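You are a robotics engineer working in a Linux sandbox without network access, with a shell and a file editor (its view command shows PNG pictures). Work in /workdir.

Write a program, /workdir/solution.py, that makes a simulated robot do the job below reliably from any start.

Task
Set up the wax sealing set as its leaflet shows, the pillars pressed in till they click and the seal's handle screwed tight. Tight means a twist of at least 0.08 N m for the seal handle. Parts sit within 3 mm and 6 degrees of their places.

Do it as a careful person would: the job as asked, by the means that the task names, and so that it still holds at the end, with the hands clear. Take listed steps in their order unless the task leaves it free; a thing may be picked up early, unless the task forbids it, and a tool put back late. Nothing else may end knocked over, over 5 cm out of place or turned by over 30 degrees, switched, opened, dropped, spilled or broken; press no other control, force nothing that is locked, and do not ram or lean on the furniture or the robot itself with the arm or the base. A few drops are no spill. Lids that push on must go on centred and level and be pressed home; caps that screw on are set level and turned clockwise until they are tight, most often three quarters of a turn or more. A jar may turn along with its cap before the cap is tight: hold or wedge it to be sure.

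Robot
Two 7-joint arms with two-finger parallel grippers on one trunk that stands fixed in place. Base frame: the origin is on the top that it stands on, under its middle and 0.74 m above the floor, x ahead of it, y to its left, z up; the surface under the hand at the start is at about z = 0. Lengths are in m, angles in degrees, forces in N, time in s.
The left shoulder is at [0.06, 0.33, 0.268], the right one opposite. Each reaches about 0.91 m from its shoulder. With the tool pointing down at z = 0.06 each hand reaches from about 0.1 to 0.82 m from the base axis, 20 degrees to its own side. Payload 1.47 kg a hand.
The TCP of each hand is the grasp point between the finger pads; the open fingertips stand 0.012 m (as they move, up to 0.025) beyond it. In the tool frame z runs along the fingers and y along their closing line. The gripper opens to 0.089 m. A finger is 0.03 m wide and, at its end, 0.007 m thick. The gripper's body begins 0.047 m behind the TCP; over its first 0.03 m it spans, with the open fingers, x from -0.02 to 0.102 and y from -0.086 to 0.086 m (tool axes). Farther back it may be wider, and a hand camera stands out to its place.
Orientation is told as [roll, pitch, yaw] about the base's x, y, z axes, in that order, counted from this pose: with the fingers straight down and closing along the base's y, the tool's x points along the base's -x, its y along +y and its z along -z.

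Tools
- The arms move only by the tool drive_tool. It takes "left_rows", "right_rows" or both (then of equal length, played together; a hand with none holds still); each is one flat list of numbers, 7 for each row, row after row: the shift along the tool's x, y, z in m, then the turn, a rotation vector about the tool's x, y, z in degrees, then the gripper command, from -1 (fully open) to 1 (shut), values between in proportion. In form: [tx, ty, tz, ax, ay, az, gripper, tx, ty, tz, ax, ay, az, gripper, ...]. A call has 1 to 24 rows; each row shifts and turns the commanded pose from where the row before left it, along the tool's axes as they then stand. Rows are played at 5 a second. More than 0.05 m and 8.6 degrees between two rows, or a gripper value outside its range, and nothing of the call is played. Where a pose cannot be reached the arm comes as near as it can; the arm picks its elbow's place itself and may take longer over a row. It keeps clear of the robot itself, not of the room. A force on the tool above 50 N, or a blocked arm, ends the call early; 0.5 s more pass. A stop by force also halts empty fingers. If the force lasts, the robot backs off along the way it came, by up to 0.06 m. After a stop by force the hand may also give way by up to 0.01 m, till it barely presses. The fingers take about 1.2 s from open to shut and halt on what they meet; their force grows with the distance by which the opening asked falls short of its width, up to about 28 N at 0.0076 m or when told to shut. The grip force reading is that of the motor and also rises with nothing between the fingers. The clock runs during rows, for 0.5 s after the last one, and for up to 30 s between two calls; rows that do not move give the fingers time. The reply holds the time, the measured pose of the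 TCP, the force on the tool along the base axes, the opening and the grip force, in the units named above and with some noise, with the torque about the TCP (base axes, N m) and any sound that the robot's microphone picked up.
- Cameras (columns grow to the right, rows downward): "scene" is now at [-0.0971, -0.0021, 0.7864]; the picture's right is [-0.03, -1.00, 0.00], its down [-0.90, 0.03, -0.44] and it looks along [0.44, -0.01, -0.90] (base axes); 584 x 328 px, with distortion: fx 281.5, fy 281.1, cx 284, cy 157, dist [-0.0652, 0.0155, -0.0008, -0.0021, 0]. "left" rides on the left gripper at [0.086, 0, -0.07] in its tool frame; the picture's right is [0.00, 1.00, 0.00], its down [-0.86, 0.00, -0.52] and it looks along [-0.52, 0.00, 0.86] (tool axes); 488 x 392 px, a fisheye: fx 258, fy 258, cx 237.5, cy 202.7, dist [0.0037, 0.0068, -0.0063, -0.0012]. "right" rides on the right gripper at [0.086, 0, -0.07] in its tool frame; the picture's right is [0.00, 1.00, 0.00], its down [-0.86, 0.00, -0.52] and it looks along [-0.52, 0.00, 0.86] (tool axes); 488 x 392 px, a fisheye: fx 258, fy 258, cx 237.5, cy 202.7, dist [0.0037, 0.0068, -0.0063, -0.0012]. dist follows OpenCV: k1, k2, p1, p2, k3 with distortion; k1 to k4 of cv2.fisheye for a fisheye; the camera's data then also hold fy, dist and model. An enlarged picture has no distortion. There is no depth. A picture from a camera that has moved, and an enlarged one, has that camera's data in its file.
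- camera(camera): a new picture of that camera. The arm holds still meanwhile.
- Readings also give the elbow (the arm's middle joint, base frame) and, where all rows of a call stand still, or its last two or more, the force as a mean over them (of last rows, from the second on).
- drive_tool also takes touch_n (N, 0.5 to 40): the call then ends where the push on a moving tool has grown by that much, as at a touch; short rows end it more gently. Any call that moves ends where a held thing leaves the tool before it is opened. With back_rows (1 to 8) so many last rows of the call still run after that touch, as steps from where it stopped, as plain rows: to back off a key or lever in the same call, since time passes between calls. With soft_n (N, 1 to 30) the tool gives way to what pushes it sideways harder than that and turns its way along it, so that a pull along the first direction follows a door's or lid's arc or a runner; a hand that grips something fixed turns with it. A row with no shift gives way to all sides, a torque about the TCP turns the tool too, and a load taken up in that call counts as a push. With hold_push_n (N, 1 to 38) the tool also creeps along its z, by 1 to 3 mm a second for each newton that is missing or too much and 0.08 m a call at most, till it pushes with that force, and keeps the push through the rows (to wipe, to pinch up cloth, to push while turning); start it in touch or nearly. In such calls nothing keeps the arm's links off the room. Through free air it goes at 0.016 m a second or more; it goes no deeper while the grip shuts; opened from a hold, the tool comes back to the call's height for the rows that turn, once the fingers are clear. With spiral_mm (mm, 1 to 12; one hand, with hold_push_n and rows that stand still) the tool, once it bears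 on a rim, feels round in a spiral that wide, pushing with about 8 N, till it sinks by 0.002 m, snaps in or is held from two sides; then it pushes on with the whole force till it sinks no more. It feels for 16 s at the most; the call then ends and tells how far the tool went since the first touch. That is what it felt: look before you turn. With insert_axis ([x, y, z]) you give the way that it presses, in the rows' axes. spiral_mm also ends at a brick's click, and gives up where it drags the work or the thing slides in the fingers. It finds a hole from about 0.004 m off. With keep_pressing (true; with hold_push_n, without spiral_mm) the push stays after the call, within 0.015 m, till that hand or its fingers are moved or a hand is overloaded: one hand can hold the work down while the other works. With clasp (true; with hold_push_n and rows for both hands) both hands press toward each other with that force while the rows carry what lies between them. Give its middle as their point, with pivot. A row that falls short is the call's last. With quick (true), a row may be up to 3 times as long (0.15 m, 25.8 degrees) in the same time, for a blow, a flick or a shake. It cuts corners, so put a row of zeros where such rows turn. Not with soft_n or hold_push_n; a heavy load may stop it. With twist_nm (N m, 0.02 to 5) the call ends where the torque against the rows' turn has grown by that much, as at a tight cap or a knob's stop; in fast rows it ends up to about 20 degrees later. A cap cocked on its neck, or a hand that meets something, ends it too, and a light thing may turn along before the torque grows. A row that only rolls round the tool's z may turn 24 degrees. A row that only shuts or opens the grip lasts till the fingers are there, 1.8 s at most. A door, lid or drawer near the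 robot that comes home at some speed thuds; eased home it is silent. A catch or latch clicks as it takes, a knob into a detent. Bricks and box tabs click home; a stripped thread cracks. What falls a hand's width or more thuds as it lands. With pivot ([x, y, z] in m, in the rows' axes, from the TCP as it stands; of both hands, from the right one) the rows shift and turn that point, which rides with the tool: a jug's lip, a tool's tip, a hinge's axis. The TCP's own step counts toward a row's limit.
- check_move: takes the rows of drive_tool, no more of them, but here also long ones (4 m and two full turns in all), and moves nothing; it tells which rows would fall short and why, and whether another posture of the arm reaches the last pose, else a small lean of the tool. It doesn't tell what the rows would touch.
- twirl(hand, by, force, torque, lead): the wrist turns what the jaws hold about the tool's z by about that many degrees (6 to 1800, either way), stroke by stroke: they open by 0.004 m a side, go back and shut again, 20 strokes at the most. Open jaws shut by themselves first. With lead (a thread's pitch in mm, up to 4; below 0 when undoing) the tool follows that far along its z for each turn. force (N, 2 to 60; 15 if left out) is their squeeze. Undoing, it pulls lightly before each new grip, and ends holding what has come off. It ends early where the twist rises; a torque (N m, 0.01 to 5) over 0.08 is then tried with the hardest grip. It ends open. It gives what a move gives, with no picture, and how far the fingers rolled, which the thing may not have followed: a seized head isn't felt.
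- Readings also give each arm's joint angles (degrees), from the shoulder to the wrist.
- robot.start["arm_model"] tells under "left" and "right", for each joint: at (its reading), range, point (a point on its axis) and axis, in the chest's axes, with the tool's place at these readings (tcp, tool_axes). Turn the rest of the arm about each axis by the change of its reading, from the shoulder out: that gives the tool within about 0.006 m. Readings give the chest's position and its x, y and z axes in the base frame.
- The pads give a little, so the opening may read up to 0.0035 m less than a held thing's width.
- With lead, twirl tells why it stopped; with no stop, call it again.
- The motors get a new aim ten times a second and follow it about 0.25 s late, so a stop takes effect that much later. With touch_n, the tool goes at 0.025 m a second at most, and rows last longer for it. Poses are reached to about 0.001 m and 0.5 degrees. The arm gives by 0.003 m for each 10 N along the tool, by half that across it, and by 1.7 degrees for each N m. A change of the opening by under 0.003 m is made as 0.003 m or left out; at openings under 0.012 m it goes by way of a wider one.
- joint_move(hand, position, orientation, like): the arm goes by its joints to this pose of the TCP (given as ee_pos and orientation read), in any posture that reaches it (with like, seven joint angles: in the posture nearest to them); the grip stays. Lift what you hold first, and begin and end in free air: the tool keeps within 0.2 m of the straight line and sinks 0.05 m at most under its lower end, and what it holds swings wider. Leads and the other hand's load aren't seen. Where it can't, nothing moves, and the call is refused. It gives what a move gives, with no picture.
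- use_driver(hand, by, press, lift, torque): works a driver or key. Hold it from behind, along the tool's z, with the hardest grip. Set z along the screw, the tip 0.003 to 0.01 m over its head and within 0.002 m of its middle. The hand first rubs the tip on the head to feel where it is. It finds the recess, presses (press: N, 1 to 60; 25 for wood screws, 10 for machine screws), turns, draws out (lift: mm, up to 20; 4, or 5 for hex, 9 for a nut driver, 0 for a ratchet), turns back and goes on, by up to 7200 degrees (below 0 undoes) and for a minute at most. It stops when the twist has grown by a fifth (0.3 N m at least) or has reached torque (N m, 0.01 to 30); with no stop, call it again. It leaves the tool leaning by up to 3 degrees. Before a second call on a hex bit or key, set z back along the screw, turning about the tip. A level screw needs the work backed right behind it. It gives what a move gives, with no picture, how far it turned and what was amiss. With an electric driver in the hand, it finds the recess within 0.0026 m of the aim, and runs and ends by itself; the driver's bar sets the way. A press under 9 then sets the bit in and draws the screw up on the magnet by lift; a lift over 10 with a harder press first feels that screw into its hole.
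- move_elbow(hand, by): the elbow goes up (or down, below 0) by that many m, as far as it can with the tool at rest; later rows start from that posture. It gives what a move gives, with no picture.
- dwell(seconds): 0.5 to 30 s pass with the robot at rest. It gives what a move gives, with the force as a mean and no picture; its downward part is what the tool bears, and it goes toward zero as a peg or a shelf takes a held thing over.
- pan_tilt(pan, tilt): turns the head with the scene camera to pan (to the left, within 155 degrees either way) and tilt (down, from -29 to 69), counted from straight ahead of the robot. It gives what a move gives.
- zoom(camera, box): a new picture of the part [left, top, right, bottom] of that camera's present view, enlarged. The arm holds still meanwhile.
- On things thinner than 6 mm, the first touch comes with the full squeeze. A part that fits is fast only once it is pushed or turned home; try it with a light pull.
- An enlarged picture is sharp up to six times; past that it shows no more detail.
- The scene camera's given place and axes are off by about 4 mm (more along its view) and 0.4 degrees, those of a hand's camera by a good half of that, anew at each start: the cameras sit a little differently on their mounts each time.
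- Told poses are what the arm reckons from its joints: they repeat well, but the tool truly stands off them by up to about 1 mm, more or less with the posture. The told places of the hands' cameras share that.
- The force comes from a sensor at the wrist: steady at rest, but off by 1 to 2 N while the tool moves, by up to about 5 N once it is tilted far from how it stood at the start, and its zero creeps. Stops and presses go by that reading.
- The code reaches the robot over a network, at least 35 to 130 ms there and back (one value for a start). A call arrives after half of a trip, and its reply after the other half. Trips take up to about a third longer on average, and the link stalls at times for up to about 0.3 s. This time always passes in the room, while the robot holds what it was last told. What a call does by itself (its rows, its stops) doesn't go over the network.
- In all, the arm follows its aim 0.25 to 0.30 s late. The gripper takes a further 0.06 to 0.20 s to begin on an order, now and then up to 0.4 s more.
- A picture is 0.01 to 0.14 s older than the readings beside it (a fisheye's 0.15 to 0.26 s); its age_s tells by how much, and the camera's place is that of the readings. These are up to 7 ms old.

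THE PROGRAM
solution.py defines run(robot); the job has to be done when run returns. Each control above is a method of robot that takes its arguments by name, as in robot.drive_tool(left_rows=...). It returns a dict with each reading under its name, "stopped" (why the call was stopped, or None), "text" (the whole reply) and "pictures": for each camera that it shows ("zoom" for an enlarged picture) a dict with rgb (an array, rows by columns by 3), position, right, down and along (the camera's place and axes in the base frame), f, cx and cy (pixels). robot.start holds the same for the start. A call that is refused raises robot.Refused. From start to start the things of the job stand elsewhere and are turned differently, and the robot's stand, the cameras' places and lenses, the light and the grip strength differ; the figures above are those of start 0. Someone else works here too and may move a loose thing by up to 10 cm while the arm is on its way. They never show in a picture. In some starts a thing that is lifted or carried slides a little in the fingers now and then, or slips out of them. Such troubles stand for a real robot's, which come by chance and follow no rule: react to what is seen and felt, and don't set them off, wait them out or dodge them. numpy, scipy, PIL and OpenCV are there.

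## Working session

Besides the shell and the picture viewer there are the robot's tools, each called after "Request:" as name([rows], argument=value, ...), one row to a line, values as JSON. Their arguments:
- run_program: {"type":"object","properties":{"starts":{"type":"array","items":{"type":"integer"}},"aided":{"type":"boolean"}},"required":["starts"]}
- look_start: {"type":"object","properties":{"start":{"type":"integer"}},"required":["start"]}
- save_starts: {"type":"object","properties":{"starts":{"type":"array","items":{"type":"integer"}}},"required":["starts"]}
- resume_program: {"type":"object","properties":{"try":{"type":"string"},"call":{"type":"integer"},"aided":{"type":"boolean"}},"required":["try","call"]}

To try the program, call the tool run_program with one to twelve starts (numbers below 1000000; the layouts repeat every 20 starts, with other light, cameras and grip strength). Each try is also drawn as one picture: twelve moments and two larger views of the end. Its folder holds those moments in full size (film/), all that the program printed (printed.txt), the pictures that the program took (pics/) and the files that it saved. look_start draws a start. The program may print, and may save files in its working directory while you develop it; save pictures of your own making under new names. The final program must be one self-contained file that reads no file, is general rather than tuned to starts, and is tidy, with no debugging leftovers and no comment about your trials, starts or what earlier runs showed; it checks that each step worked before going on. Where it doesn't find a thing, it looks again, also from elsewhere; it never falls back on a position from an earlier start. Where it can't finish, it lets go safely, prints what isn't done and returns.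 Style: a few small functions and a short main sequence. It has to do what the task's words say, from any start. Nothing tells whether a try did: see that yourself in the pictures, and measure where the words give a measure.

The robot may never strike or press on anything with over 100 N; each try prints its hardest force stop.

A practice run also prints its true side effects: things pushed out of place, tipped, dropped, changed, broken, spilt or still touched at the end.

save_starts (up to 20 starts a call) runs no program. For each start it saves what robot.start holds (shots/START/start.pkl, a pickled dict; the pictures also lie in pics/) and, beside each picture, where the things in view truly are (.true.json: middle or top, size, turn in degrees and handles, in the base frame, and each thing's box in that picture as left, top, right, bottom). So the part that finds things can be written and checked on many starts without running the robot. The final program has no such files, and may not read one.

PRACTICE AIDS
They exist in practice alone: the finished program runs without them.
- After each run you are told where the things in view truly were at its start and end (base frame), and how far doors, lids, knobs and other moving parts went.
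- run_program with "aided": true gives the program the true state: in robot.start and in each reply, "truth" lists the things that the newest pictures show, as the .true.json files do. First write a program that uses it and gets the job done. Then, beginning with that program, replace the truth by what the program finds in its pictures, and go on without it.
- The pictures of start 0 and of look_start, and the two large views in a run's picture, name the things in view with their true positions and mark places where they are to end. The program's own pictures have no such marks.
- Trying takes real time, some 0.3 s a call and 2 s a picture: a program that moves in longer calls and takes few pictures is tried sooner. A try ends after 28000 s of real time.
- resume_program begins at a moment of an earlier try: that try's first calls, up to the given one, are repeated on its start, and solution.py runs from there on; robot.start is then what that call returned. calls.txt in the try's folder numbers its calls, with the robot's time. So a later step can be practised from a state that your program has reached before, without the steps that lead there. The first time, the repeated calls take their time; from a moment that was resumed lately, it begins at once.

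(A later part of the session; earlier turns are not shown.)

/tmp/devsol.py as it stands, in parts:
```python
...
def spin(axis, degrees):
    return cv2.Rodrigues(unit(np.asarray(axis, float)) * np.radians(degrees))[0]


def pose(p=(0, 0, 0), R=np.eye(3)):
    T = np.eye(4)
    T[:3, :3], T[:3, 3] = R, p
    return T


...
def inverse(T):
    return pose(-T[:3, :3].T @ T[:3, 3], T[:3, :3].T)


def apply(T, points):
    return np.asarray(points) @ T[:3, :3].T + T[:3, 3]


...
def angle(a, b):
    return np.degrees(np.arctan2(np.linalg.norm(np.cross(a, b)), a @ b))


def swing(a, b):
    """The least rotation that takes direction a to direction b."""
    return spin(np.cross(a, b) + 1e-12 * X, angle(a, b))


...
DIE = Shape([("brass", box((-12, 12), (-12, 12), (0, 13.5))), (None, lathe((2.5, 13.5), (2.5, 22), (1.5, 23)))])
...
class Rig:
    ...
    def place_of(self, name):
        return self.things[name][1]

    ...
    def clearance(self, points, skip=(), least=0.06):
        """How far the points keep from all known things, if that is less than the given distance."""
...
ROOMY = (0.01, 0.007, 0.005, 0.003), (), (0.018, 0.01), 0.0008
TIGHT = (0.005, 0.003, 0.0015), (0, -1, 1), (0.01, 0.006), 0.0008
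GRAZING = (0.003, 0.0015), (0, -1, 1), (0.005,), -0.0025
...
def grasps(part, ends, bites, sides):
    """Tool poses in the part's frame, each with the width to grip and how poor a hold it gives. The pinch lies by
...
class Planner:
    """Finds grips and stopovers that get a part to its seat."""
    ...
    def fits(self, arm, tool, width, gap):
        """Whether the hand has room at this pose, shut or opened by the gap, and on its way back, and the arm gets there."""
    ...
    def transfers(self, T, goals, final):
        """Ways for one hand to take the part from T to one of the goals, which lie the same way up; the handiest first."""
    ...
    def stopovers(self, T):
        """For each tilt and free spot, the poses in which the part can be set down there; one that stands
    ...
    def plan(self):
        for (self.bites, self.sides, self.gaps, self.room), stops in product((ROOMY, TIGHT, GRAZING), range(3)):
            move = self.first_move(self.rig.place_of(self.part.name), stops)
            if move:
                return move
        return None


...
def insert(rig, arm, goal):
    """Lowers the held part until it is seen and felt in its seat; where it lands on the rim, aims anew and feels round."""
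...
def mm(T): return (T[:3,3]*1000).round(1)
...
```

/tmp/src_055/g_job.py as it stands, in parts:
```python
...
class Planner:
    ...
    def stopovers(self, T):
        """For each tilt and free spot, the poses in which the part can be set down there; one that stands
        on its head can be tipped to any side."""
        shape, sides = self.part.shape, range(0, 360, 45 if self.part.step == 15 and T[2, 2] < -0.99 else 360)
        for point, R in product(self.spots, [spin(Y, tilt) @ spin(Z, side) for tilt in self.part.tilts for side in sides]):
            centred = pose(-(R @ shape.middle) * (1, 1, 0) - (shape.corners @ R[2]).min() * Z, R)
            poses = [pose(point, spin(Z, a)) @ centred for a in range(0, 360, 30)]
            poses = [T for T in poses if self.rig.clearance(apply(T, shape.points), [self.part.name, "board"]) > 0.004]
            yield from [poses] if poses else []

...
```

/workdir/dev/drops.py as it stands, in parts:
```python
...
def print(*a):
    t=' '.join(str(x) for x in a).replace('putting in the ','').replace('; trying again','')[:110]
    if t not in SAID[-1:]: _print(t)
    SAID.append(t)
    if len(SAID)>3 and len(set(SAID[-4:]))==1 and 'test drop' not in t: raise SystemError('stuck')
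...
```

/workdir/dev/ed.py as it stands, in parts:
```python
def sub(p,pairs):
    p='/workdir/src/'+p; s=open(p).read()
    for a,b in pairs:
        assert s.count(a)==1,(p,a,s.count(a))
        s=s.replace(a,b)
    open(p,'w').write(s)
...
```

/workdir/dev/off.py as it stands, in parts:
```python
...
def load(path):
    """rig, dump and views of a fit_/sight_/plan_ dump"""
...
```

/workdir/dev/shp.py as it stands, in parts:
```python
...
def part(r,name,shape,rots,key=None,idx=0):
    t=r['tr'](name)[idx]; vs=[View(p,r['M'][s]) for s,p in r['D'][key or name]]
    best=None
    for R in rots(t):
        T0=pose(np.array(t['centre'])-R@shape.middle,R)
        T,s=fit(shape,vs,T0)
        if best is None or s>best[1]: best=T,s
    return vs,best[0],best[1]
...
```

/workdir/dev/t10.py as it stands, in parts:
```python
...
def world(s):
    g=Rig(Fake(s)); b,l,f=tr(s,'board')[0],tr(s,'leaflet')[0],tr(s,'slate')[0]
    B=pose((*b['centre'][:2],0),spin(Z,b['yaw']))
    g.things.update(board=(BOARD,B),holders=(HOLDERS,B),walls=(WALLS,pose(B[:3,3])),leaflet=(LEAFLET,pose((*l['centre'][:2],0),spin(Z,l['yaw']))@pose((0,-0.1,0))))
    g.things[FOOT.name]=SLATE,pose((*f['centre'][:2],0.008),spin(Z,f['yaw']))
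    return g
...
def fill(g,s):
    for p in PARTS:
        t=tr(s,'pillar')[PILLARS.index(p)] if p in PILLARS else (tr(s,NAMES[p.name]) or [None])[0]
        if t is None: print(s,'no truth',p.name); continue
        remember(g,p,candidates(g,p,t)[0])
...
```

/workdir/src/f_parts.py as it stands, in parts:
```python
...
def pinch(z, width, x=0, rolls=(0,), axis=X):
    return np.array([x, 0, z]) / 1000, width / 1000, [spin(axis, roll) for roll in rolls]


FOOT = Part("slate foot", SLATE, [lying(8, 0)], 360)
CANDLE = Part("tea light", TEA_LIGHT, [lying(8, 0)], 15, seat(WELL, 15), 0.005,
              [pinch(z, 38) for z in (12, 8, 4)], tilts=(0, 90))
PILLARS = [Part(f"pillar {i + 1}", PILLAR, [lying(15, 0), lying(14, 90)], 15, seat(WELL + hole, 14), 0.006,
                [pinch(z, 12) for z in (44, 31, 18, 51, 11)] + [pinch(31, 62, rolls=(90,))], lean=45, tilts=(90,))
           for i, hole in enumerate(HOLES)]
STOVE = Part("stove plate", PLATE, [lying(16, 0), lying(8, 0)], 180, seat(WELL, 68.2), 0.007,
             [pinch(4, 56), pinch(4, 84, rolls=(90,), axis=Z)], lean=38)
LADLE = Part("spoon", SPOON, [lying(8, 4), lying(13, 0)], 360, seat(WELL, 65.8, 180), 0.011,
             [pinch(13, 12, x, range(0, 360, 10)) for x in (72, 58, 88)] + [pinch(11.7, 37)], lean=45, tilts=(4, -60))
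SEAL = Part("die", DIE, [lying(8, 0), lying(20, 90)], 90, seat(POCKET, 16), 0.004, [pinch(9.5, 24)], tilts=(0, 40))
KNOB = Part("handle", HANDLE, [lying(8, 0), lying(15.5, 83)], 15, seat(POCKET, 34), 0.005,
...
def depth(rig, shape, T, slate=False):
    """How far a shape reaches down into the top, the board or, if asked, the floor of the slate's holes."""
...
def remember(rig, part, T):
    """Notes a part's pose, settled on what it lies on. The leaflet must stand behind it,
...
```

```bash
cd /workdir; cat src/a_geom.py src/b_arm.py; cat dev/off.py dev/u5.py dev/ev.sh dev/build.sh; ls runs/056_start76 | head -50
```

```text
"""Sets up the wax sealing set in the order of its leaflet: tea light, pillars, stove plate, spoon, die, handle.

Each thing is found by its colours and measured by fitting its shape to the edges in enlarged pictures.
A part is gripped, turned over on the board if need be, lowered into its seat by sight and touch, fastened,
and looked at again; a step that went wrong is taken anew from what the cameras then show.
"""
import re
from contextlib import suppress
from dataclasses import dataclass
from functools import cache, partial
from itertools import chain, cycle, islice, product

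import cv2
import numpy as np
from scipy.spatial import ConvexHull
from scipy.spatial.transform import Rotation

X, Y, Z = np.eye(3)
DOWN = np.diag([-1.0, 1.0, -1.0])
RANDOM = np.random.default_rng(0)


class Trouble(Exception):
    """A step did not work out."""


# ---------------------------------------------------------------- geometry

def unit(v):
    return v / max(np.linalg.norm(v), 1e-12)


def spin(axis, degrees):
    return cv2.Rodrigues(unit(np.asarray(axis, float)) * np.radians(degrees))[0]


def pose(p=(0, 0, 0), R=np.eye(3)):
    T = np.eye(4)
    T[:3, :3], T[:3, 3] = R, p
    return T


def turn(axis, degrees):
    return pose(R=spin(axis, degrees))


def inverse(T):
    return pose(-T[:3, :3].T @ T[:3, 3], T[:3, :3].T)


def apply(T, points):
    return np.asarray(points) @ T[:3, :3].T + T[:3, 3]


def shifted(T, by):
    return pose(T[:3, 3] + by, T[:3, :3])


def rotvec(R):
    return Rotation.from_matrix(R).as_rotvec()


def angle(a, b):
    return np.degrees(np.arctan2(np.linalg.norm(np.cross(a, b)), a @ b))


def swing(a, b):
    """The least rotation that takes direction a to direction b."""
    return spin(np.cross(a, b) + 1e-12 * X, angle(a, b))


def upright(p, yaw):
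    """A tool pose with the fingers down; at yaw 0 its camera is on the robot's side."""
    return pose(p, spin(Z, yaw) @ DOWN)


def line(start, goal, step, roll_near=0.0):
    """Poses on the straight way to the goal; of the ways to roll there, the one nearest to roll_near."""
    lean = rotvec(swing(start[:3, 2], goal[:3, 2]))
    roll = np.degrees(rotvec(start[:3, :3].T @ cv2.Rodrigues(-lean)[0] @ goal[:3, :3])[2])
    roll += 360 * round((roll_near - roll) / 360)
    shift = goal[:3, 3] - start[:3, 3]
    n = int(max(np.linalg.norm(shift) / step, (abs(roll) + np.degrees(np.linalg.norm(lean))) / 8)) + 1
    return [pose(start[:3, 3] + s * shift, cv2.Rodrigues(s * lean)[0] @ start[:3, :3] @ spin(Z, s * roll))
            for s in np.arange(1, n + 1) / n]


# ---------------------------------------------------------------- arms

ELBOW_OUT, ELBOW_FOLD = 0.385, 175
OPEN = 0.089


class Arm:
    """One arm: its kinematics, and moves that keep the elbow up and in."""

    def __init__(self, rig, side):
        self.rig, self.side, self.grip = rig, side, -1.0
        self.sign = 1 if side == "left" else -1
        start = rig.robot.start
        model = start["arm_model"][side]
        chest = pose(start["chest position"], np.transpose(start["chest axes"]))
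        self.q0, self.limits = np.array(model["at"]), np.array(model["range"])
        self.points = apply(chest, model["point"])
        self.axes = np.array([unit(chest[:3, :3] @ a) for a in model["axis"]])
        self.tool0 = chest @ pose(model["tcp"], Rotation.from_matrix(np.transpose(model["tool_axes"])).as_matrix())
        self.load = None          # the part in the fingers, and its pose in the tool's frame
        self.source = None        # the tool's pose when it took that part
        self.span = 0.0           # the part's width between the fingers

    def read(self, name):
        return np.array(self.rig.last[f"{self.side}_{name}"], float)

    @property
    def tool(self):
        R = Rotation.from_euler("xyz", self.read("orientation"), degrees=True).as_matrix()
        return pose(self.read("ee_pos"), R @ DOWN)

    @property
    def shape(self):
        return hand_shape(round(1000 * float(self.read("grip_width"))))

    @property
    def links(self):
        """The upper arm and the forearm, roughly."""
        ball = lathe((35, -75), (78, -25), (78, 25), (35, 75), sides=8)
        joints = self.forward(self.read("joint angles"))[1][1::2, None] + [1.5 * ball, 1.2 * ball, ball]
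        return Shape([("pale", np.vstack(joints[i:i + 2])) for i in (0, 1)], spacing=1)

    def forward(self, q):
        """Tool pose, and a point and the axis of each joint."""
        R, t, points, axes = np.eye(3), np.zeros(3), [], []
        for point, axis, change in zip(self.points, self.axes, np.radians(q - self.q0)):
            points.append(R @ point + t)
            axes.append(R @ axis)
            R = R @ cv2.Rodrigues(axis * change)[0]
            t = points[-1] - R @ point
        return pose(t, R) @ self.tool0, np.array(points), np.array(axes)

    def follow(self, q, goal, rounds, free=np.ones(7)):
        """The least motion of the free joints to the goal, as the controller does it, and what is left over."""
        for _ in range(rounds):
            T, points, axes = self.forward(q)
            error = np.r_[goal[:3, 3] - T[:3, 3], cv2.Rodrigues(goal[:3, :3] @ T[:3, :3].T)[0].ravel()]
            if np.linalg.norm(error) < 3e-4:
                break
            J = np.vstack([np.cross(axes, T[:3, 3] - points).T, axes.T]) * free
            step = J.T @ np.linalg.solve(J @ J.T + 1e-5 * np.eye(6), error)
            q = q + np.degrees(step / max(1.0, np.abs(step).max() / 0.4))
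        return q, np.linalg.norm(error)

    def slack(self, q):
        """Degrees left to the nearest joint limit; an elbow that is folded tight or stands out to the side counts alike."""
        elbow = self.forward(q)[1][3]
        return min((q - self.limits[:, 0]).min(), (self.limits[:, 1] - q).min(), ELBOW_FOLD - q[3],
                   500 * (ELBOW_OUT - self.sign * elbow[1]))

    def strain(self, point):
        """How far a point lies from the ring in which the arm works best."""
        return abs(np.hypot(*(point - self.points[0])[:2]) - 0.42)

    def posture(self, goal):
        """Joint angles for a tool pose, or None where it is out of reach."""
        wrist = goal[:3, 3] - 0.2 * goal[:3, 2] - self.points[1]
        q = np.array([np.degrees(np.arctan2(wrist[1], wrist[0])) * self.axes[0, 2], -10, 0, 125, 0, 60, 0.0])
        now = self.forward(q)[0][:3, :3]
        left = (swing(now[:, 2], goal[:3, 2]) @ now).T @ goal[:3, :3]
        q[6] = np.degrees(np.arctan2(left[1, 0], left[0, 0])) * (self.axes[6] @ self.tool0[:3, 2])
        for q[2] in (0, 15, 30, 45):
            q, error = self.follow(q, goal, 14, np.arange(7) != 2)
            if error > 1e-3 or self.sign * self.forward(q)[1][3, 1] < ELBOW_OUT - 0.03:
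                break
        q[6] = (q[6] + 180) % 360 - 180
        return q if error < 1e-3 and self.slack(q) > 2 else None

    def play(self, path, **options):
        """Drives through the poses, one row each."""
        rows, last = [], self.tool
        for T in path:
            step = inverse(last) @ T
            rows += [*step[:3, 3], *np.degrees(rotvec(step[:3, :3])), self.grip]
            last = T
        return self.rig.call("drive_tool", **{f"{self.side}_rows": [float(v) for v in rows]}, **options)

    def rest(self, rows=1, **options):
        return self.play([self.tool] * rows, **options)

    def drive(self, path):
        """Drives through the poses unhindered, and comes to rest; after a collision, slowly and feeling its way."""
        care = {"touch_n": 15} if self.rig.wary else {}
        for i in range(0, len(path), 22):
            if self.play(path[i:i + 22] + 2 * path[i:i + 22][-1:], **care)["stopped"]:
                raise Trouble(f"the {self.side} hand was stopped: {self.rig.last['stopped']}")

    def slide(self, goal, step=0.03, within=0.001):
        """A straight move that has to get there."""
        for _ in range(2):
            if np.linalg.norm(self.tool[:3, 3] - goal[:3, 3]) > within or angle(self.tool[:3, 0], goal[:3, 0]) > 1:
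                self.drive(line(self.tool, goal, step))
        if np.linalg.norm(self.tool[:3, 3] - goal[:3, 3]) > 0.003 or angle(self.tool[:3, 2], goal[:3, 2]) > 3:
            raise Trouble(f"the {self.side} hand fell short of {goal[:3, 3].round(3)}")

    def creep(self, goal, force, step=0.001):
        """A slow, straight move that ends at a touch; tells whether it did."""
        path = line(self.tool, goal, step)
        for i in range(0, len(path), 24):
            if self.play(path[i:i + 24], touch_n=force)["stopped"]:
                return True
        return False

    def route(self, start, goal):
        """The straight way to a reachable goal, with the wrist turning the way that its range allows."""
        roll = (self.posture(goal)[6] - self.read("joint angles")[6]) * (self.axes[6] @ self.tool0[:3, 2])
        return line(start, goal, 0.035, roll)

    def rearrange(self, goal, clear):
        """Goes by the joints into the preferred posture, as high above the goal as the swing needs to be clear."""
        for lift in np.outer((0, 0.02, 0.04, 0.07, 0.1, 0.15), Z):
            start = self.follow(self.read("joint angles"), shifted(self.tool, lift), 10)[0]
            end = self.posture(shifted(goal, lift))
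            if end is not None and all(clear(self.forward(q)[0]) for q in np.linspace(start, end, 16)):
                self.slide(shifted(self.tool, lift), within=0.003)
                angles = Rotation.from_matrix(goal[:3, :3] @ DOWN).as_euler("xyz", degrees=True)
                self.rig.call("joint_move", hand=self.side, position=(goal[:3, 3] + lift).tolist(),
                              orientation=angles.tolist(), like=end.tolist())
                return
        raise Trouble(f"the {self.side} arm has no room to change its posture")

    def sweep(self, goal, clear):
        """A long move in free air: straight as far as the joints allow it, else by the joints."""
        for _ in range(8):
            q, path, good = self.read("joint angles"), self.route(self.tool, goal), 0
            for T in path:
                q, best = self.follow(q, T, 3)[0], self.posture(T)
                astray = best is not None and (abs(q[2] - best[2]) > 28 or self.slack(q) < min(8, self.slack(best) - 3))
                if astray or self.slack(q) < 1:
                    break
                good += 1
            self.drive(path[:good])
            if good == len(path):
                break
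            self.rearrange(next(T for T in path[good:] if self.posture(T) is not None), clear)
        self.slide(goal, within=0.003)

    def jaws(self, width):
        """Sets the opening; 0 squeezes."""
        grip = max(-1.0, 1 - 2 * width / OPEN)
        if self.grip != grip:
            self.grip = grip
            self.rest()

    def holds(self):
        return self.span - 0.004 < self.read("grip_width") < self.span + 0.002

    def withdraw(self, opening):
        self.jaws(opening)
        self.slide(self.tool @ pose(-0.035 * Z), step=0.01, within=0.003)
import sys,json,pickle,glob,time,numpy as np
sys.path.insert(0,'/workdir')
import solution as S
from solution import *
from PIL import Image
S.note=lambda *a:None
def pic(path):
    d=json.load(open(path[:-4]+'.json')); d={k:(np.array(v) if isinstance(v,list) else v) for k,v in d.items()}
    d['rgb']=np.array(Image.open(path).convert('RGB')); return d
def truths(s):
    out={}
    for f in glob.glob(f'/workdir/shots/{s%20}/pics/*.true.json'):
        for t in json.load(open(f))['things']: out[t['name'],tuple(t['centre'])]=t
    return list(out.values())
def tr(s,name): return [t for t in truths(s) if name in t['name']]
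def ckpt(run,call=None):
    fs=sorted(glob.glob(f'/workdir/runs/{run}/ck_*.pkl'),key=lambda f:int(f.split('ck_')[1][:-4]))
    fs=[f for f in fs if call is None or int(f.split('ck_')[1][:-4])<=call]
    class Rb:
        Refused=Exception
        def dwell(s,**k): return s.start
    r=Rb(); r.start=pickle.load(open(fs[-1],'rb'))['start']
    return restore(r,fs[-1])
def zooms(run):
    """call number -> picture file"""
    calls=[l.split() for l in open(f'/workdir/runs/{run}/calls.txt')]
    return dict(zip([int(c[0]) for c in calls if c[-1]=='zoom'],sorted(glob.glob(f'/workdir/runs/{run}/pics/*_zoom.png'),key=lambda f:int(f.split('/')[-1].split('_')[0]))))
def views_at(run,call,rig,subject,side,n=2):
    z=zooms(run); ks=[k for k in z if k<=call][-n:]
    return [View(pic(z[k]),rig.mounts[side],rig.tints[side],rig.screens(subject)) for k in ks]
def draw(views,items,path='/tmp/a.png',scale=1.5):
    ims=[]
    for v in views:
        im=cv2.resize(v.rgb.clip(0,255).astype('uint8'),None,fx=scale,fy=scale)
        for (shape,T),c in zip(items,[(0,255,0),(255,0,255),(0,255,255),(255,255,0)]):
            p,_=shape.outline(apply(inverse(T),v.camera[:3,3]))
            for x,y in (v.pixels(apply(T,p))+0.5)*scale: cv2.circle(im,(int(x),int(y)),1,c,-1)
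        ims.append(im)
    h=max(i.shape[0] for i in ims)
    Image.fromarray(np.hstack([np.pad(i,((0,h-i.shape[0]),(0,0),(0,0))) for i in ims])).save(path)
def shp(n): return Shape(n,spacing=1) if isinstance(n,list) else SHAPES[n] if isinstance(n,str) else hand_shape(n)
def load(path):
    """rig, dump and views of a fit_/sight_/plan_ dump"""
    import os
    D=pickle.load(open(path,'rb')); run=path.split('/')[-2]
    g=ckpt(run); g.things={k:(shp(s),T) for k,(s,T) in D['things'].items()}; g.mounts,g.tints,g.head,g.last=D['mounts'],D['tints'],D['head'],D['last']
    for a,l in zip(g.arms,D['loads']):
        a.load=l and (next(p for p in PARTS if p.name==l[0]),l[1]); a.span=l[2] if l else 0
    g.shunned=[(g.arms[s=='right'],T) for s,T in D['shunned']]
    vs=[View(p,m,t,[(shp(s),T) for s,T in sc]) for p,m,t,sc in D.get('raw',[])]
    part=next((p for p in PARTS+[FOOT] if p.name==D.get('part')),None)
    return g,D,vs,part
S.DUMP=False
import sys; sys.path.insert(0,'/workdir/dev')
from off import *
np.set_printoptions(suppress=True,linewidth=200,precision=3)
for f in sys.argv[1:]:
    g,D,vs,part=load('/workdir/runs/'+f); g.shunned=[]; remember(g,part,g.place_of(part.name)); t0=time.time(); P=Planner(g,part); T=g.place_of(part.name)
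    try:
        m=S._plan(P)
        if m is None: print(f,"no plan",round(time.time()-t0)); continue
        print(f,part.name,round(angle(T[:3,2],Z)),m.arm.side,m.final,mm(m.grasp),'lean',round(angle(-Z,(T@m.grasp)[:3,2])),round(angle(-Z,(m.goal@m.grasp)[:3,2])),m.width,m.gap,P.room,mm(m.goal),round(angle(m.goal[:3,2],Z)),round(time.time()-t0))
    except Trouble as e: print(f,e,round(time.time()-t0))
#!/bin/bash
# events digest: run [from call] [to call]
grep "DROPPED\|drag\|TROUBLE\|pressed\|\] plan\|\] fit \|gripped\|last look\|STOP.*limit\|HEARD.*thud" /workdir/runs/$1/log.txt | awk -v a=${2:-0} -v b=${3:-99999} '{n=substr($1,2)+0; if(n>=a&&n<=b) print}' | sed 's/  */ /g; s/\[ /[/g; s/ \]/]/g; s/putting in the //; s/gripped [0-9.]* z/gripped/; s/ M \[.*//' | cut -c1-${4:-135}
#!/bin/bash
cd /workdir; cat src/[a-h]_*.py dev/help.py "$@" > solution.py; python3 -c "import ast;ast.parse(open('solution.py').read())"
calls.txt
ck_142.pkl
ck_199.pkl
ck_252.pkl
ck_316.pkl
ck_325.pkl
ck_358.pkl
ck_403.pkl
ck_43.pkl
ck_83.pkl
film
film.png
fit_126.pkl
fit_152.pkl
fit_188.pkl
fit_206.pkl
fit_239.pkl
fit_266.pkl
fit_300.pkl
fit_321.pkl
fit_325.pkl
fit_330.pkl
fit_358.pkl
fit_366.pkl
fit_372.pkl
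fit_403.pkl
fit_417.pkl
fit_446.pkl
fit_461.pkl
fit_470.pkl
fit_485.pkl
fit_50.pkl
fit_505.pkl
fit_515.pkl
fit_521.pkl
fit_534.pkl
fit_546.pkl
fit_559.pkl
fit_572.pkl
fit_577.pkl
fit_589.pkl
fit_601.pkl
fit_615.pkl
fit_621.pkl
fit_636.pkl
fit_640.pkl
fit_653.pkl
fit_659.pkl
fit_672.pkl
fit_679.pkl
```

```bash
cd /workdir; dev/ev.sh 056_start76 400 700; ls runs/056_start76/plan*; dev/build.sh dev/none.py; python3 dev/u5.py 056_start76/plan_521.pkl
```

```text
[403] fit spoon [231.1 63.5 73.3] 0.0 0.89
[417] fit die [163.8 -246.4 8.5] 0.0 0.61
[417] plan right False [3.9 -0. 31.8] [57.9 -0. 170.4] 0.024 0.018 [213.5 -51.9 7.9]
[424] last look [-0.7 -0.7 -0.] 0.67 1.0
[428] gripped [0.165, -0.2434, 0.0395] w 0.024 F [0.2, 0.3, 0.9]
[446] fit die [213.4 -52.8 8.5] 0.0 0.61
[446] plan left True [0. 0. 31.5] [0. 0. 180.] 0.024 0.018 [317.1 30.3 23.9]
[449] last look [-0.1 0.1 0.] 0.0 1.0
[449] TROUBLE die the die is no longer where it was
[461] fit slate foot [262.9 51.2 8.1] 0.0 0.71
[470] fit die [211.6 -51.3 5.7] 0.0 0.0
[485] fit die [166.9 -139.1 8.4] 0.0 0.65
[485] plan left True [0.5 -0. 31.8] [-11.8 0. 179.6] 0.024 0.018 [316.9 30.2 23.9]
[488] last look [-0.8 -0.1 -0.] 0.72 1.0
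[491] gripped [0.167, -0.1394, 0.0388] w 0.024 F [0.2, 0.4, 0.4]
[494] HEARD ['heard: thud'] drive_tool
[494] TROUBLE die the left hand was stopped: stopped in row 13 (left hand): the held thing left the tool; the commanded pose is now the
[505] fit slate foot [262.8 51. 8.] 0.0 0.7
[515] fit die [248.2 -28.4 26.8] 137.7 0.69
[521] fit die [248. -28.4 26.9] 137.8 0.69
[521] drag left [245.5 -23.5 60.6] [-13. -7. 0.] 0.01719798473111443
[528] dragged 1648.3 z [0.2336, -0.0325, 0.0617] w 0.0 F [0.3, 0.4, 3.9]
[534] fit die [248.1 -28.5 26.2] 138.6 0.79
[534] drag left [245.7 -23.7 60.6] [-13. -7. 0.] 0.01723895621399009
[540] dragged 1675.7 z [0.234, -0.0314, 0.0587] w 0.0 F [2.1, 1.6, 4.6]
[546] fit die [247.9 -28.5 26.7] 139.1 0.74
[546] drag left [245.3 -23.8 60.7] [-13. -7. 0.] 0.017262214618276414
[553] dragged 1704.0 z [0.2328, -0.033, 0.0609] w 0.0 F [0.3, 0.5, 3.9]
[559] fit die [248.1 -28.8 26.6] 138.8 0.75
[559] drag left [245.6 -24. 60.7] [-13. -7. 0.] 0.017282583559399052
[565] dragged 1731.0 z [0.2326, -0.0314, 0.0586] w 0.0 F [1.3, 1.2, 3.1]
[572] fit die [245.8 -27.8 25.5] 135.1 0.46
[577] fit die [248. -28.6 26.7] 138.2 0.7
[577] drag left [245.6 -23.7 60.6] [-13. -7. 0.] 0.017229636243911873
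[583] dragged 1778.8 z [0.2323, -0.0314, 0.0532] w 0.0 F [0.1, 0.4, 0.0]
[589] fit die [248.4 -28.4 26.6] 139.5 0.75
[589] drag left [245.9 -23.7 60.7] [-13. -7. 0.] 0.017185491023193788
[595] dragged 1806.3 z [0.2333, -0.0322, 0.0614] w 0.0 F [0.5, 0.4, 3.5]
[601] fit die [248.4 -29.1 26.7] 138.5 0.75
[601] drag left [245.8 -22.8 60.6] [-25. 0. 0.] 0.01718315006539376
[608] dragged 1837.6 z [0.2201, -0.0223, 0.0589] w 0.0 F [0.2, 0.6, -0.1]
[615] fit die [248.4 -27.5 26.8] 138.5 0.76
[621] fit die [248.4 -27.5 26.8] 138.3 0.68
[621] drag left [245.4 -22.7 60.6] [-22. -12. 0.] 0.01720673710065451
[628] dragged 1892.2 z [0.2234, -0.0358, 0.0615] w 0.0 F [0.3, 0.5, 2.8]
[636] fit die [248.9 -27.6 26.1] 138.5 0.72
[640] fit die [248.6 -27.4 26.7] 138.7 0.69
[640] drag left [245.4 -22.6 60.5] [-22. -12. 0.] 0.01707277485574936
[647] dragged 1948.1 z [0.2247, -0.0348, 0.0551] w 0.0 F [0.4, 0.5, 0.2]
[653] fit die [248.6 -27.5 26.5] 137.3 0.8
[659] fit die [248.6 -27.5 26.6] 137.3 0.74
[659] drag left [245.5 -22.6 60.7] [-22. -12. 0.] 0.017245604418154543
[666] dragged 1999.2 z [0.2226, -0.0366, 0.0613] w 0.0 F [0.0, 0.6, 3.1]
[672] fit die [248.1 -25.2 26.] 138.4 0.81
[679] fit die [248.2 -25.6 26.8] 137.7 0.71
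[679] drag left [244.5 -20.8 60.4] [-22. -12. 0.] 0.017119102691290106
[687] dragged 2054.3 z [0.223, -0.034, 0.0604] w 0.0 F [0.2, 1.0, 3.8]
[693] fit die [248.2 -24.8 26.7] 139.0 0.75
[697] fit die [248.2 -24.9 26.7] 137.9 0.73
[697] drag left [244.2 -20.2 60.5] [-22. -12. 0.] 0.017180962042303276
runs/056_start76/plan_152.pkl
runs/056_start76/plan_206.pkl
runs/056_start76/plan_266.pkl
runs/056_start76/plan_330.pkl
runs/056_start76/plan_372.pkl
runs/056_start76/plan_417.pkl
runs/056_start76/plan_446.pkl
runs/056_start76/plan_485.pkl
runs/056_start76/plan_50.pkl
runs/056_start76/plan_521.pkl
runs/056_start76/plan_534.pkl
runs/056_start76/plan_546.pkl
runs/056_start76/plan_559.pkl
runs/056_start76/plan_577.pkl
runs/056_start76/plan_589.pkl
runs/056_start76/plan_601.pkl
runs/056_start76/plan_621.pkl
runs/056_start76/plan_640.pkl
runs/056_start76/plan_659.pkl
runs/056_start76/plan_679.pkl
runs/056_start76/plan_697.pkl
runs/056_start76/plan_716.pkl
runs/056_start76/plan_88.pkl
056_start76/plan_521.pkl no plan 1
```

```bash
cd /workdir; cat dev/ed.py; cat dev/t10.py; cat dev/help.py | head -120
```

```text
def sub(p,pairs):
    p='/workdir/src/'+p; s=open(p).read()
    for a,b in pairs:
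        assert s.count(a)==1,(p,a,s.count(a))
        s=s.replace(a,b)
    open(p,'w').write(s)
def between(p,a,b,new):
    p='/workdir/src/'+p; s=open(p).read(); i=s.index(a); j=s.index(b,i) if b else len(s)
    open(p,'w').write(s[:i]+new+s[j:])
import sys; sys.path.insert(0,'/workdir/dev')
from off import *
class Fake:
    def __init__(s,n): s.start=pickle.load(open(f'/workdir/shots/{n}/start.pkl','rb'))
NAMES={'tea light':'tea light','stove plate':'stove plate','spoon':'melting spoon','die':'seal die','handle':'seal handle'}
def world(s):
    g=Rig(Fake(s)); b,l,f=tr(s,'board')[0],tr(s,'leaflet')[0],tr(s,'slate')[0]
    B=pose((*b['centre'][:2],0),spin(Z,b['yaw']))
    g.things.update(board=(BOARD,B),holders=(HOLDERS,B),walls=(WALLS,pose(B[:3,3])),leaflet=(LEAFLET,pose((*l['centre'][:2],0),spin(Z,l['yaw']))@pose((0,-0.1,0))))
    g.things[FOOT.name]=SLATE,pose((*f['centre'][:2],0.008),spin(Z,f['yaw']))
    return g
def settle(g,part,c,R):
    T=pose(np.array(c)-R@part.shape.middle,R)
    return T
def candidates(g,part,t):
    """poses that agree with the told yaw and tilt, the one that penetrates least first"""
    out=[]
    for a in range(0,360,10):
        for b in range(0,360,10):
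            R=spin(Z,a)@spin(Y,t['tilt'])@spin(Z,b)
            if t['tilt'] and abs((np.degrees(np.arctan2(R[1,0],R[0,0]))-t['yaw']+180)%360-180)>6: continue
            if not t['tilt']: R=spin(Z,t['yaw'])
            T=settle(g,part,t['centre'],R); P=apply(T,part.shape.points[::3])
            lo,hi=t['foot_top_z']; size=np.array(t['size'])
            ext=np.abs(R[2])@size/2
            out.append((-min(g.clearance(P,[k for k in g.things if k not in('table','board')]),0)+0.3*abs(ext-(hi-lo)/2),T))
            if not t['tilt']: return [T]
    return [T for _,T in sorted(out,key=lambda o:o[0])]
def fill(g,s):
    for p in PARTS:
        t=tr(s,'pillar')[PILLARS.index(p)] if p in PILLARS else (tr(s,NAMES[p.name]) or [None])[0]
        if t is None: print(s,'no truth',p.name); continue
        remember(g,p,candidates(g,p,t)[0])
def chain_(g,p):
    out=[]
    for k in range(4):
        t0=time.time()
        try: m=Planner(g,p).plan()
        except Trouble: m=None
        if m is None: out.append("FAIL"); break
        T=g.place_of(p.name)
        k,q=min(enumerate(p.pinches),key=lambda kq:np.linalg.norm(kq[1][0]-apply(m.grasp,0.018*Z))); bite=round(1000*((m.grasp[:3,3]-q[0])@m.grasp[:3,2]+tip_reach(m.width)),1)
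        out.append(f"{m.arm.side[0]}{angle((T@m.grasp)[:3,2],-Z):.0f}/{angle((m.goal@m.grasp)[:3,2],-Z):.0f}b{bite:g}"+(f'g{1000*m.gap:.0f}' if m.gap<.018 else '')+(f'p{k}' if k else '')+(f'({time.time()-t0:.0f}s)' if time.time()-t0>2 else ''))
        remember(g,p,m.goal)
        if m.final: break
    remember(g,p,g.place_of(FOOT.name)@p.seat); g.placed.add(p)
    return '' if len(out)==1 and re.match(r'.0/0b(10|5|3)$',out[0]) else '>'.join(out)
if __name__=='__main__':
  for s in map(int,sys.argv[1:]):
    g=world(s); fill(g,s)
    print(s,' '.join(n+':'+c for n,c in [(p.name[:2],chain_(g,p)) for p in PARTS if p.name in g.things] if c),flush=True)


import pickle, time
def save(pic,name): pickle.dump(pic,open(name+'.pkl','wb'))
def mm(T): return (T[:3,3]*1000).round(1)
def deg(T): return np.degrees(rotvec(T[:3,:3])).round(1)
LOG=[]; CALLS=[0]
def note(*a): open('log.txt','a').write(f'[{CALLS[0]}] '+' '.join(str(x) for x in a)+'\n')
def truth(rig,name): return [t for t in rig.robot.start['truth'] if t['name']==name]
_call=Rig.call
def call(self,name,**o):
    CALLS[0]+=1
    r=_call(self,name,**o)
    h=re.findall(r'^heard: .*',r['text'],re.M)
    if h: note('HEARD',h,name)
    if r.get('stopped') and 'changed by as much' not in r['stopped']: note('STOP',name,r['stopped'][:200])
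    return r
Rig.call=call
SHAPES={k:v for k,v in globals().items() if isinstance(v,Shape)}
def checkpoint(g,tag):
    names={id(v):k for k,v in SHAPES.items()}
    pickle.dump(dict(things={k:(names[id(s)],T) for k,(s,T) in g.things.items()},mounts=g.mounts,tints=g.tints,head=g.head,fast=g.fast,placed=[p.name for p in g.placed],start=g.robot.start,
        arms=[(a.grip,a.load and (a.load[0].name,a.load[1])) for a in g.arms],calls=CALLS[0]),open(f'ck_{CALLS[0]}.pkl','wb'))
    note('CHECKPOINT',tag,g.last['time_s'],'cpu',round(time.process_time()))
def restore(robot,path):
    D=pickle.load(open(path,'rb')); now=robot.start; robot.start=D['start']; g=Rig(robot); g.last=now if 'left_ee_pos' in now else robot.dwell(seconds=0.5)
    g.things={k:(SHAPES[s],T) for k,(s,T) in D['things'].items()}; g.mounts,g.tints,g.head,g.fast=D['mounts'],D['tints'],D['head'],D['fast']; CALLS[0]=D['calls']; g.placed={p for p in PARTS if p.name in D['placed']}
    for a,(grip,load) in zip(g.arms,D['arms']):
        a.grip=grip; a.load=load and (next(p for p in PARTS if p.name==load[0]),load[1])
    return g
def say(arm,tag):
    L=arm.rig.last; h=arm.side
    note(' ',tag,L['time_s'],'z',L[h+'_ee_pos'],'w',L[h+'_grip_width'],'F',L[h+'_wrist_force'],'M',L[h+'_ft_torque'],(L['stopped'] or '')[:90])
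_call2=Rig.call
def call2(self,name,**o):
    r=_call2(self,name,**o)
    if name not in ('zoom','camera','check_move'):
        side=o.get('hand') or ('left' if 'left_rows' in o else 'right')
        with open('trace.txt','a') as f:
            f.write(f"{CALLS[0]} {name} {side} n={len(o.get(side+'_rows',()))//7} {r.get(side+'_ee_pos')} {r.get(side+'_orientation')} q={r.get(side+'_joint angles')} w={r.get(side+'_grip_width')} F={r.get(side+'_wrist_force')} {o.get('position','')} {np.round(o.get('like',()))}\n")
            for l in r['text'].split('\n'):
                if not re.match(r'(time_s|left_|right_|chest|head pan|$)',l): f.write('      '+l[:400]+'\n')
    return r
Rig.call=call2
# dumps for offline work
import copy
_pic=Rig.picture; RAW=[]
_View=View.__init__
def View_init(self,picture,mount,tint,screens):
    _View(self,picture,mount,tint,screens); self.raw=(picture,mount,tint,[(shape_name(s),T) for s,T in screens])
def shape_name(s):
    for k,v in SHAPES.items():
        if v is s: return k
    if len(s.pieces)==2: return s.pieces
    return int(round(2000*min(abs(s.pieces[3][1][:,1]))))
View.__init__=View_init
def state(g):
    return dict(things={k:(shape_name(s),T) for k,(s,T) in g.things.items()},mounts=g.mounts,tints=g.tints,head=g.head,last={k:v for k,v in g.last.items() if k!='pictures'},
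        loads=[a.load and (a.load[0].name,a.load[1],a.span) for a in g.arms],shunned=[(a.side,T) for a,T in g.shunned],truth=TRUTH[0])
TRUTH=[None]
def picture2(self,*a,**k):
    v=_pic(self,*a,**k); RAW.append(v.raw); del RAW[:-6]; return v
Rig.picture=picture2
_call3=Rig.call
def call3(self,name,**o):
    r=_call3(self,name,**o)
    if name=='zoom' and 'truth' in r: TRUTH[0]=r['truth']
    return r
Rig.call=call3
DUMP=True
_sight,_close_fit,_plan=sight,close_fit,Planner.plan
def sight(rig,arm):
    st=state(rig); RAW.clear()
    try: return _sight(rig,arm)
    finally:
        if DUMP: pickle.dump(dict(st,truth=TRUTH[0],side=arm.side,raw=list(RAW),result=arm.load[1]),open(f'sight_{CALLS[0]}.pkl','wb'))
def close_fit(rig,part,views,T):
    r=_close_fit(rig,part,views,T)
    if DUMP: pickle.dump(dict(state(rig),part=part.name,raw=[v.raw for v in views],prior=T,result=r),open(f'fit_{CALLS[0]}.pkl','wb'))
    return r
def plan2(self):
    t0=time.process_time()
    if DUMP: pickle.dump(dict(state(self.rig),part=self.part.name),open(f'plan_{CALLS[0]}.pkl','wb'))
    try: return _plan(self)
    finally:
        if time.process_time()-t0>5: note('plantime',round(time.process_time()-t0))
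Planner.plan=plan2
```

```bash
cd /workdir; cp -r src /tmp/src_056; python3 - <<'P'
import sys; sys.path.insert(0,'dev')
from ed import *
sub('g_job.py',[('''        """For each tilt and free spot, the poses in which the part can be set down there; one that stands
        on its head can be tipped to any side."""
        shape, sides = self.part.shape, range(0, 360, 45 if self.part.step == 15 and T[2, 2] < -0.99 else 360)
        for point, R in product(self.spots, [spin(Y, tilt) @ spin(Z, side) for tilt in self.part.tilts for side in sides]):
''','''        """For each tilt and free spot, the poses in which the part can be set down there; one that stands
        on its head can be tipped to any side, and one that lies otherwise can be set down as it lies."""
        shape, sides = self.part.shape, range(0, 360, 45 if self.part.step == 15 and T[2, 2] < -0.99 else 360)
        turns = [spin(Y, tilt) @ spin(Z, side) for tilt in self.part.tilts for side in sides]
        turns += [T[:3, :3]] * all(abs(R[2, 2] - T[2, 2]) > 0.3 for R in turns)
        for point, R in product(self.spots, turns):
''')])
P
dev/build.sh dev/none.py; python3 dev/u5.py 056_start76/plan_521.pkl 056_start76/plan_601.pkl 056_start76/plan_716.pkl
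```

```text
056_start76/plan_521.pkl no plan 52
056_start76/plan_601.pkl no plan 49
056_start76/plan_716.pkl no plan 34
```

```bash
cd /workdir; cat > /tmp/q1.py <<'P'
import sys; sys.path.insert(0,'/workdir/dev')
from off import *
np.set_printoptions(suppress=True,linewidth=200,precision=3)
g,D,vs,part=load('/workdir/runs/056_start76/plan_521.pkl'); g.shunned=[]; g.placed={CANDLE,*PILLARS,STOVE,LADLE}
T=g.place_of(part.name); print(T); print(inverse(g.place_of(FOOT.name))@T)
P=Planner(g,part)
for mode in (ROOMY,TIGHT,GRAZING):
    P.bites,P.sides,P.gaps,P.room=mode
    gs=list(grasps(part,(T,T),P.bites,P.sides))
    print(len(gs),[sum(P.fits(a,T@gr,w,P.gaps[-1]) for gr,w,_ in gs) for a in g.arms])
    R=spin(Y,40); G=pose((0.2,-0.2,0.02),R)
    gs=list(grasps(part,(T,G),P.bites,P.sides))
    print(' to 40:',len(gs),[sum(P.fits(a,T@gr,w,P.gaps[-1]) for gr,w,_ in gs) for a in g.arms])
    for goals in P.stopovers(T):
        print('  ',mm(goals[0]),round(angle(goals[0][:3,2],Z)),len(list(islice(P.transfers(T,goals,False),3))))
P
python3 /tmp/q1.py
```

```text
[[-0.019 -1.     0.006  0.248]
 [-0.741  0.018  0.671 -0.028]
 [-0.671  0.009 -0.741  0.026]
 [ 0.     0.     0.     1.   ]]
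[[ 0.25  -0.939 -0.238  0.015]
 [-0.698 -0.345  0.628 -0.079]
 [-0.671  0.009 -0.741  0.018]
 [ 0.     0.     0.     1.   ]]
232 [21, 25]
 to 40: 48 [0, 0]
   [213.5 -51.9   7.9] 0 0
   [206.1 -51.9  15.6] 40 0
   [213.4 -59.6  26.1] 138 3
   [153.7 -21.5   7.9] 0 0
   [146.3 -21.5  15.6] 40 0
   [153.6 -29.2  26.1] 138 3
   [ 213.1 -111.9    7.9] 0 0
   [ 205.7 -111.9   15.6] 40 0
   [ 213.  -119.6   26.1] 138 3
   [168.3 -81.6   7.9] 0 0
   [160.9 -81.6  15.6] 40 0
   [168.2 -89.3  26.1] 138 3
   [ 272.4 -217.3    7.9] 0 0
   [ 265.  -217.3   15.6] 40 0
   [ 272.3 -225.    26.1] 138 3
   [229.9 173.    7.9] 0 0
   [222.6 173.   15.6] 40 0
   [229.9 165.3  26.1] 138 3
630 [66, 74]
 to 40: 54 [0, 0]
   [213.5 -51.9   7.9] 0 0
   [206.1 -51.9  15.6] 40 0
   [213.4 -59.6  26.1] 138 3
   [153.7 -21.5   7.9] 0 0
   [146.3 -21.5  15.6] 40 0
   [153.6 -29.2  26.1] 138 3
   [ 213.1 -111.9    7.9] 0 0
   [ 205.7 -111.9   15.6] 40 0
   [ 213.  -119.6   26.1] 138 3
   [168.3 -81.6   7.9] 0 0
   [160.9 -81.6  15.6] 40 0
   [168.2 -89.3  26.1] 138 3
   [ 272.4 -217.3    7.9] 0 0
   [ 265.  -217.3   15.6] 40 0
   [ 272.3 -225.    26.1] 138 3
   [229.9 173.    7.9] 0 0
   [222.6 173.   15.6] 40 0
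   [229.9 165.3  26.1] 138 3
420 [62, 78]
 to 40: 36 [0, 0]
   [213.5 -51.9   7.9] 0 0
   [206.1 -51.9  15.6] 40 0
   [213.4 -59.6  26.1] 138 3
   [153.7 -21.5   7.9] 0 0
   [146.3 -21.5  15.6] 40 0
   [153.6 -29.2  26.1] 138 3
   [ 213.1 -111.9    7.9] 0 0
   [ 205.7 -111.9   15.6] 40 0
   [ 213.  -119.6   26.1] 138 3
   [168.3 -81.6   7.9] 0 0
   [160.9 -81.6  15.6] 40 0
   [168.2 -89.3  26.1] 138 3
   [ 272.4 -217.3    7.9] 0 0
   [ 265.  -217.3   15.6] 40 0
   [ 272.3 -225.    26.1] 138 3
   [229.9 173.    7.9] 0 0
   [222.6 173.   15.6] 40 0
   [229.9 165.3  26.1] 138 3
```

```bash
cd /workdir; cat > dev/u9.py <<'P'
import sys; sys.path.insert(0,'/workdir/dev')
from t10 import *
np.set_printoptions(suppress=True,linewidth=200,precision=3)
SEAL.tilts=eval(sys.argv[1]); rng=np.random.default_rng(1); ok=n=0
for s in map(int,sys.argv[2:]):
    g=world(s); fill(g,s)
    for p in (CANDLE,*PILLARS,STOVE,LADLE):
        remember(g,p,g.place_of(FOOT.name)@p.seat); g.placed.add(p)
    F=g.place_of(FOOT.name)
    for k in range(4):
        for _ in range(200):
            R=spin(Z,rng.uniform(0,360))@spin(Y,(138,138,138,90)[k])
            at=apply(F,(rng.uniform(-.14,.14),rng.uniform(-.1,.1),0))
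            T=pose((*at[:2],0.008-(DIE.corners@R[2]).min()),R)
            c=g.clearance(apply(T,DIE.points),['die','board','table'])
            if 0.002<c<0.035 and abs(depth(g,DIE,T))<0.001: break
        remember(g,SEAL,T); out=[]
        for hop in range(4):
            t0=time.time(); m=Planner(g,SEAL).plan()
            if not m: out.append(f'FAIL({time.time()-t0:.0f}s)'); break
            out.append(f"{angle(m.goal[:3,2],Z):.0f}"+(f'({time.time()-t0:.0f}s)' if time.time()-t0>3 else ''))
            G=m.goal
            if abs(angle(G[:3,2],Z)-40)<1: G=pose((*apply(G,DIE.middle)[:2],0.008),swing(G[:3,2],Z)@G[:3,:3])
            remember(g,SEAL,G)
            if m.final: ok+=1; break
        n+=1; print(s,round(angle(T[:3,2],Z)),mm(inverse(F)@T)[:2],round(c*1000),'>'.join(out),flush=True)
print(ok,n)
P
(timeout 500 python3 dev/u9.py "(0,40,90)" 16 3 7 10 > /tmp/u9a.txt &
timeout 500 python3 dev/u9.py "(0,40)" 16 3 7 10 > /tmp/u9b.txt; wait); cat /tmp/u9a.txt; echo; cat /tmp/u9b.txt
```

```text
16 138 [126.1 -71.2] 9 90(12s)>40(7s)>0
16 138 [-102.5  -19.4] 5 FAIL(4s)
16 138 [-4.1 96.1] 4 90(12s)>40>0
16 90 [-107.6   24.7] 14 FAIL(3s)
3 138 [31.6 83.5] 25 90(23s)>40>0
3 138 [39.6 70.5] 13 90(33s)>40(7s)>0
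3 138 [-86.3  60.5] 2 FAIL(4s)
3 90 [-117.2   71. ] 16 40(6s)>0
7 138 [-138.    29.1] 22 FAIL(25s)
7 138 [39. 61.] 4 FAIL(4s)
7 138 [48.6 83.8] 18 90(28s)>40>0
7 90 [-122.4   65.1] 26 90(5s)>40>0
10 138 [37.  62.1] 2 90(5s)>40>0
10 138 [76.9 58.2] 2 90(6s)>40>0
10 138 [27.2 83.5] 26 90(6s)>40>0
10 90 [  0.1 -84.6] 29 40>0
11 16

16 138 [126.1 -71.2] 9 138(37s)>40(30s)>0
16 138 [-102.5  -19.4] 5 FAIL(3s)
16 138 [-4.1 96.1] 4 138(39s)>40(34s)>0
16 90 [-107.6   24.7] 14 FAIL(3s)
3 138 [31.6 83.5] 25 40(38s)>0
3 138 [39.6 70.5] 13 138(45s)>40(42s)>0
3 138 [-86.3  60.5] 2 FAIL(3s)
3 90 [-117.2   71. ] 16 40(6s)>0
7 138 [-138.    29.1] 22 FAIL(17s)
7 138 [39. 61.] 4 FAIL(3s)
7 138 [48.6 83.8] 18 138(30s)>40(26s)>0
7 90 [-122.4   65.1] 26 90(5s)>40>0
10 138 [37.  62.1] 2 40(21s)>0
10 138 [76.9 58.2] 2 138(36s)>40(38s)>0
```

```bash
cd /workdir; cp /tmp/src_056/g_job.py src/g_job.py; python3 - <<'P'
import sys; sys.path.insert(0,'dev')
from ed import *
sub('f_parts.py',[('[pinch(9.5, 24)], tilts=(0, 40))','[pinch(9.5, 24)], tilts=(0, 40, 90))')])
P
dev/build.sh dev/none.py; (timeout 500 python3 dev/u9.py "(0,40,90)" 16 3 7 10 > /tmp/u9a.txt &
python3 dev/u5.py 056_start76/plan_521.pkl 056_start76/plan_601.pkl 056_start76/plan_716.pkl; wait); cat /tmp/u9a.txt
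```

```text
056_start76/plan_521.pkl die 138 left False [-18.7   0.   -4.8] lean 10 38 0.024 0.01 0.0008 [219.2 -61.9  19.9] 90 16
056_start76/plan_601.pkl die 139 left False [-18.7   0.   -4.8] lean 11 38 0.024 0.01 0.0008 [219.2 -61.9  19.9] 90 19
056_start76/plan_716.pkl die 138 right False [-14.8   0.   -6.9] lean 3 45 0.024 0.005 -0.0025 [219.2 -61.9  19.9] 90 8
16 138 [126.1 -71.2] 9 90(13s)>40(8s)>0
16 138 [-102.5  -19.4] 5 FAIL(3s)
16 138 [-4.1 96.1] 4 90(16s)>40>0
16 90 [-107.6   24.7] 14 FAIL(3s)
3 138 [31.6 83.5] 25 90(15s)>40>0
3 138 [39.6 70.5] 13 90(13s)>40(5s)>0
3 138 [-86.3  60.5] 2 FAIL(2s)
3 90 [-117.2   71. ] 16 40(5s)>0
7 138 [-138.    29.1] 22 FAIL(2s)
7 138 [39. 61.] 4 FAIL(2s)
7 138 [48.6 83.8] 18 90(7s)>40>0
7 90 [-122.4   65.1] 26 90(5s)>40>0
10 138 [37.  62.1] 2 90(4s)>40>0
10 138 [76.9 58.2] 2 90(5s)>40>0
10 138 [27.2 83.5] 26 90(6s)>40>0
10 90 [  0.1 -84.6] 29 40>0
11 16
```

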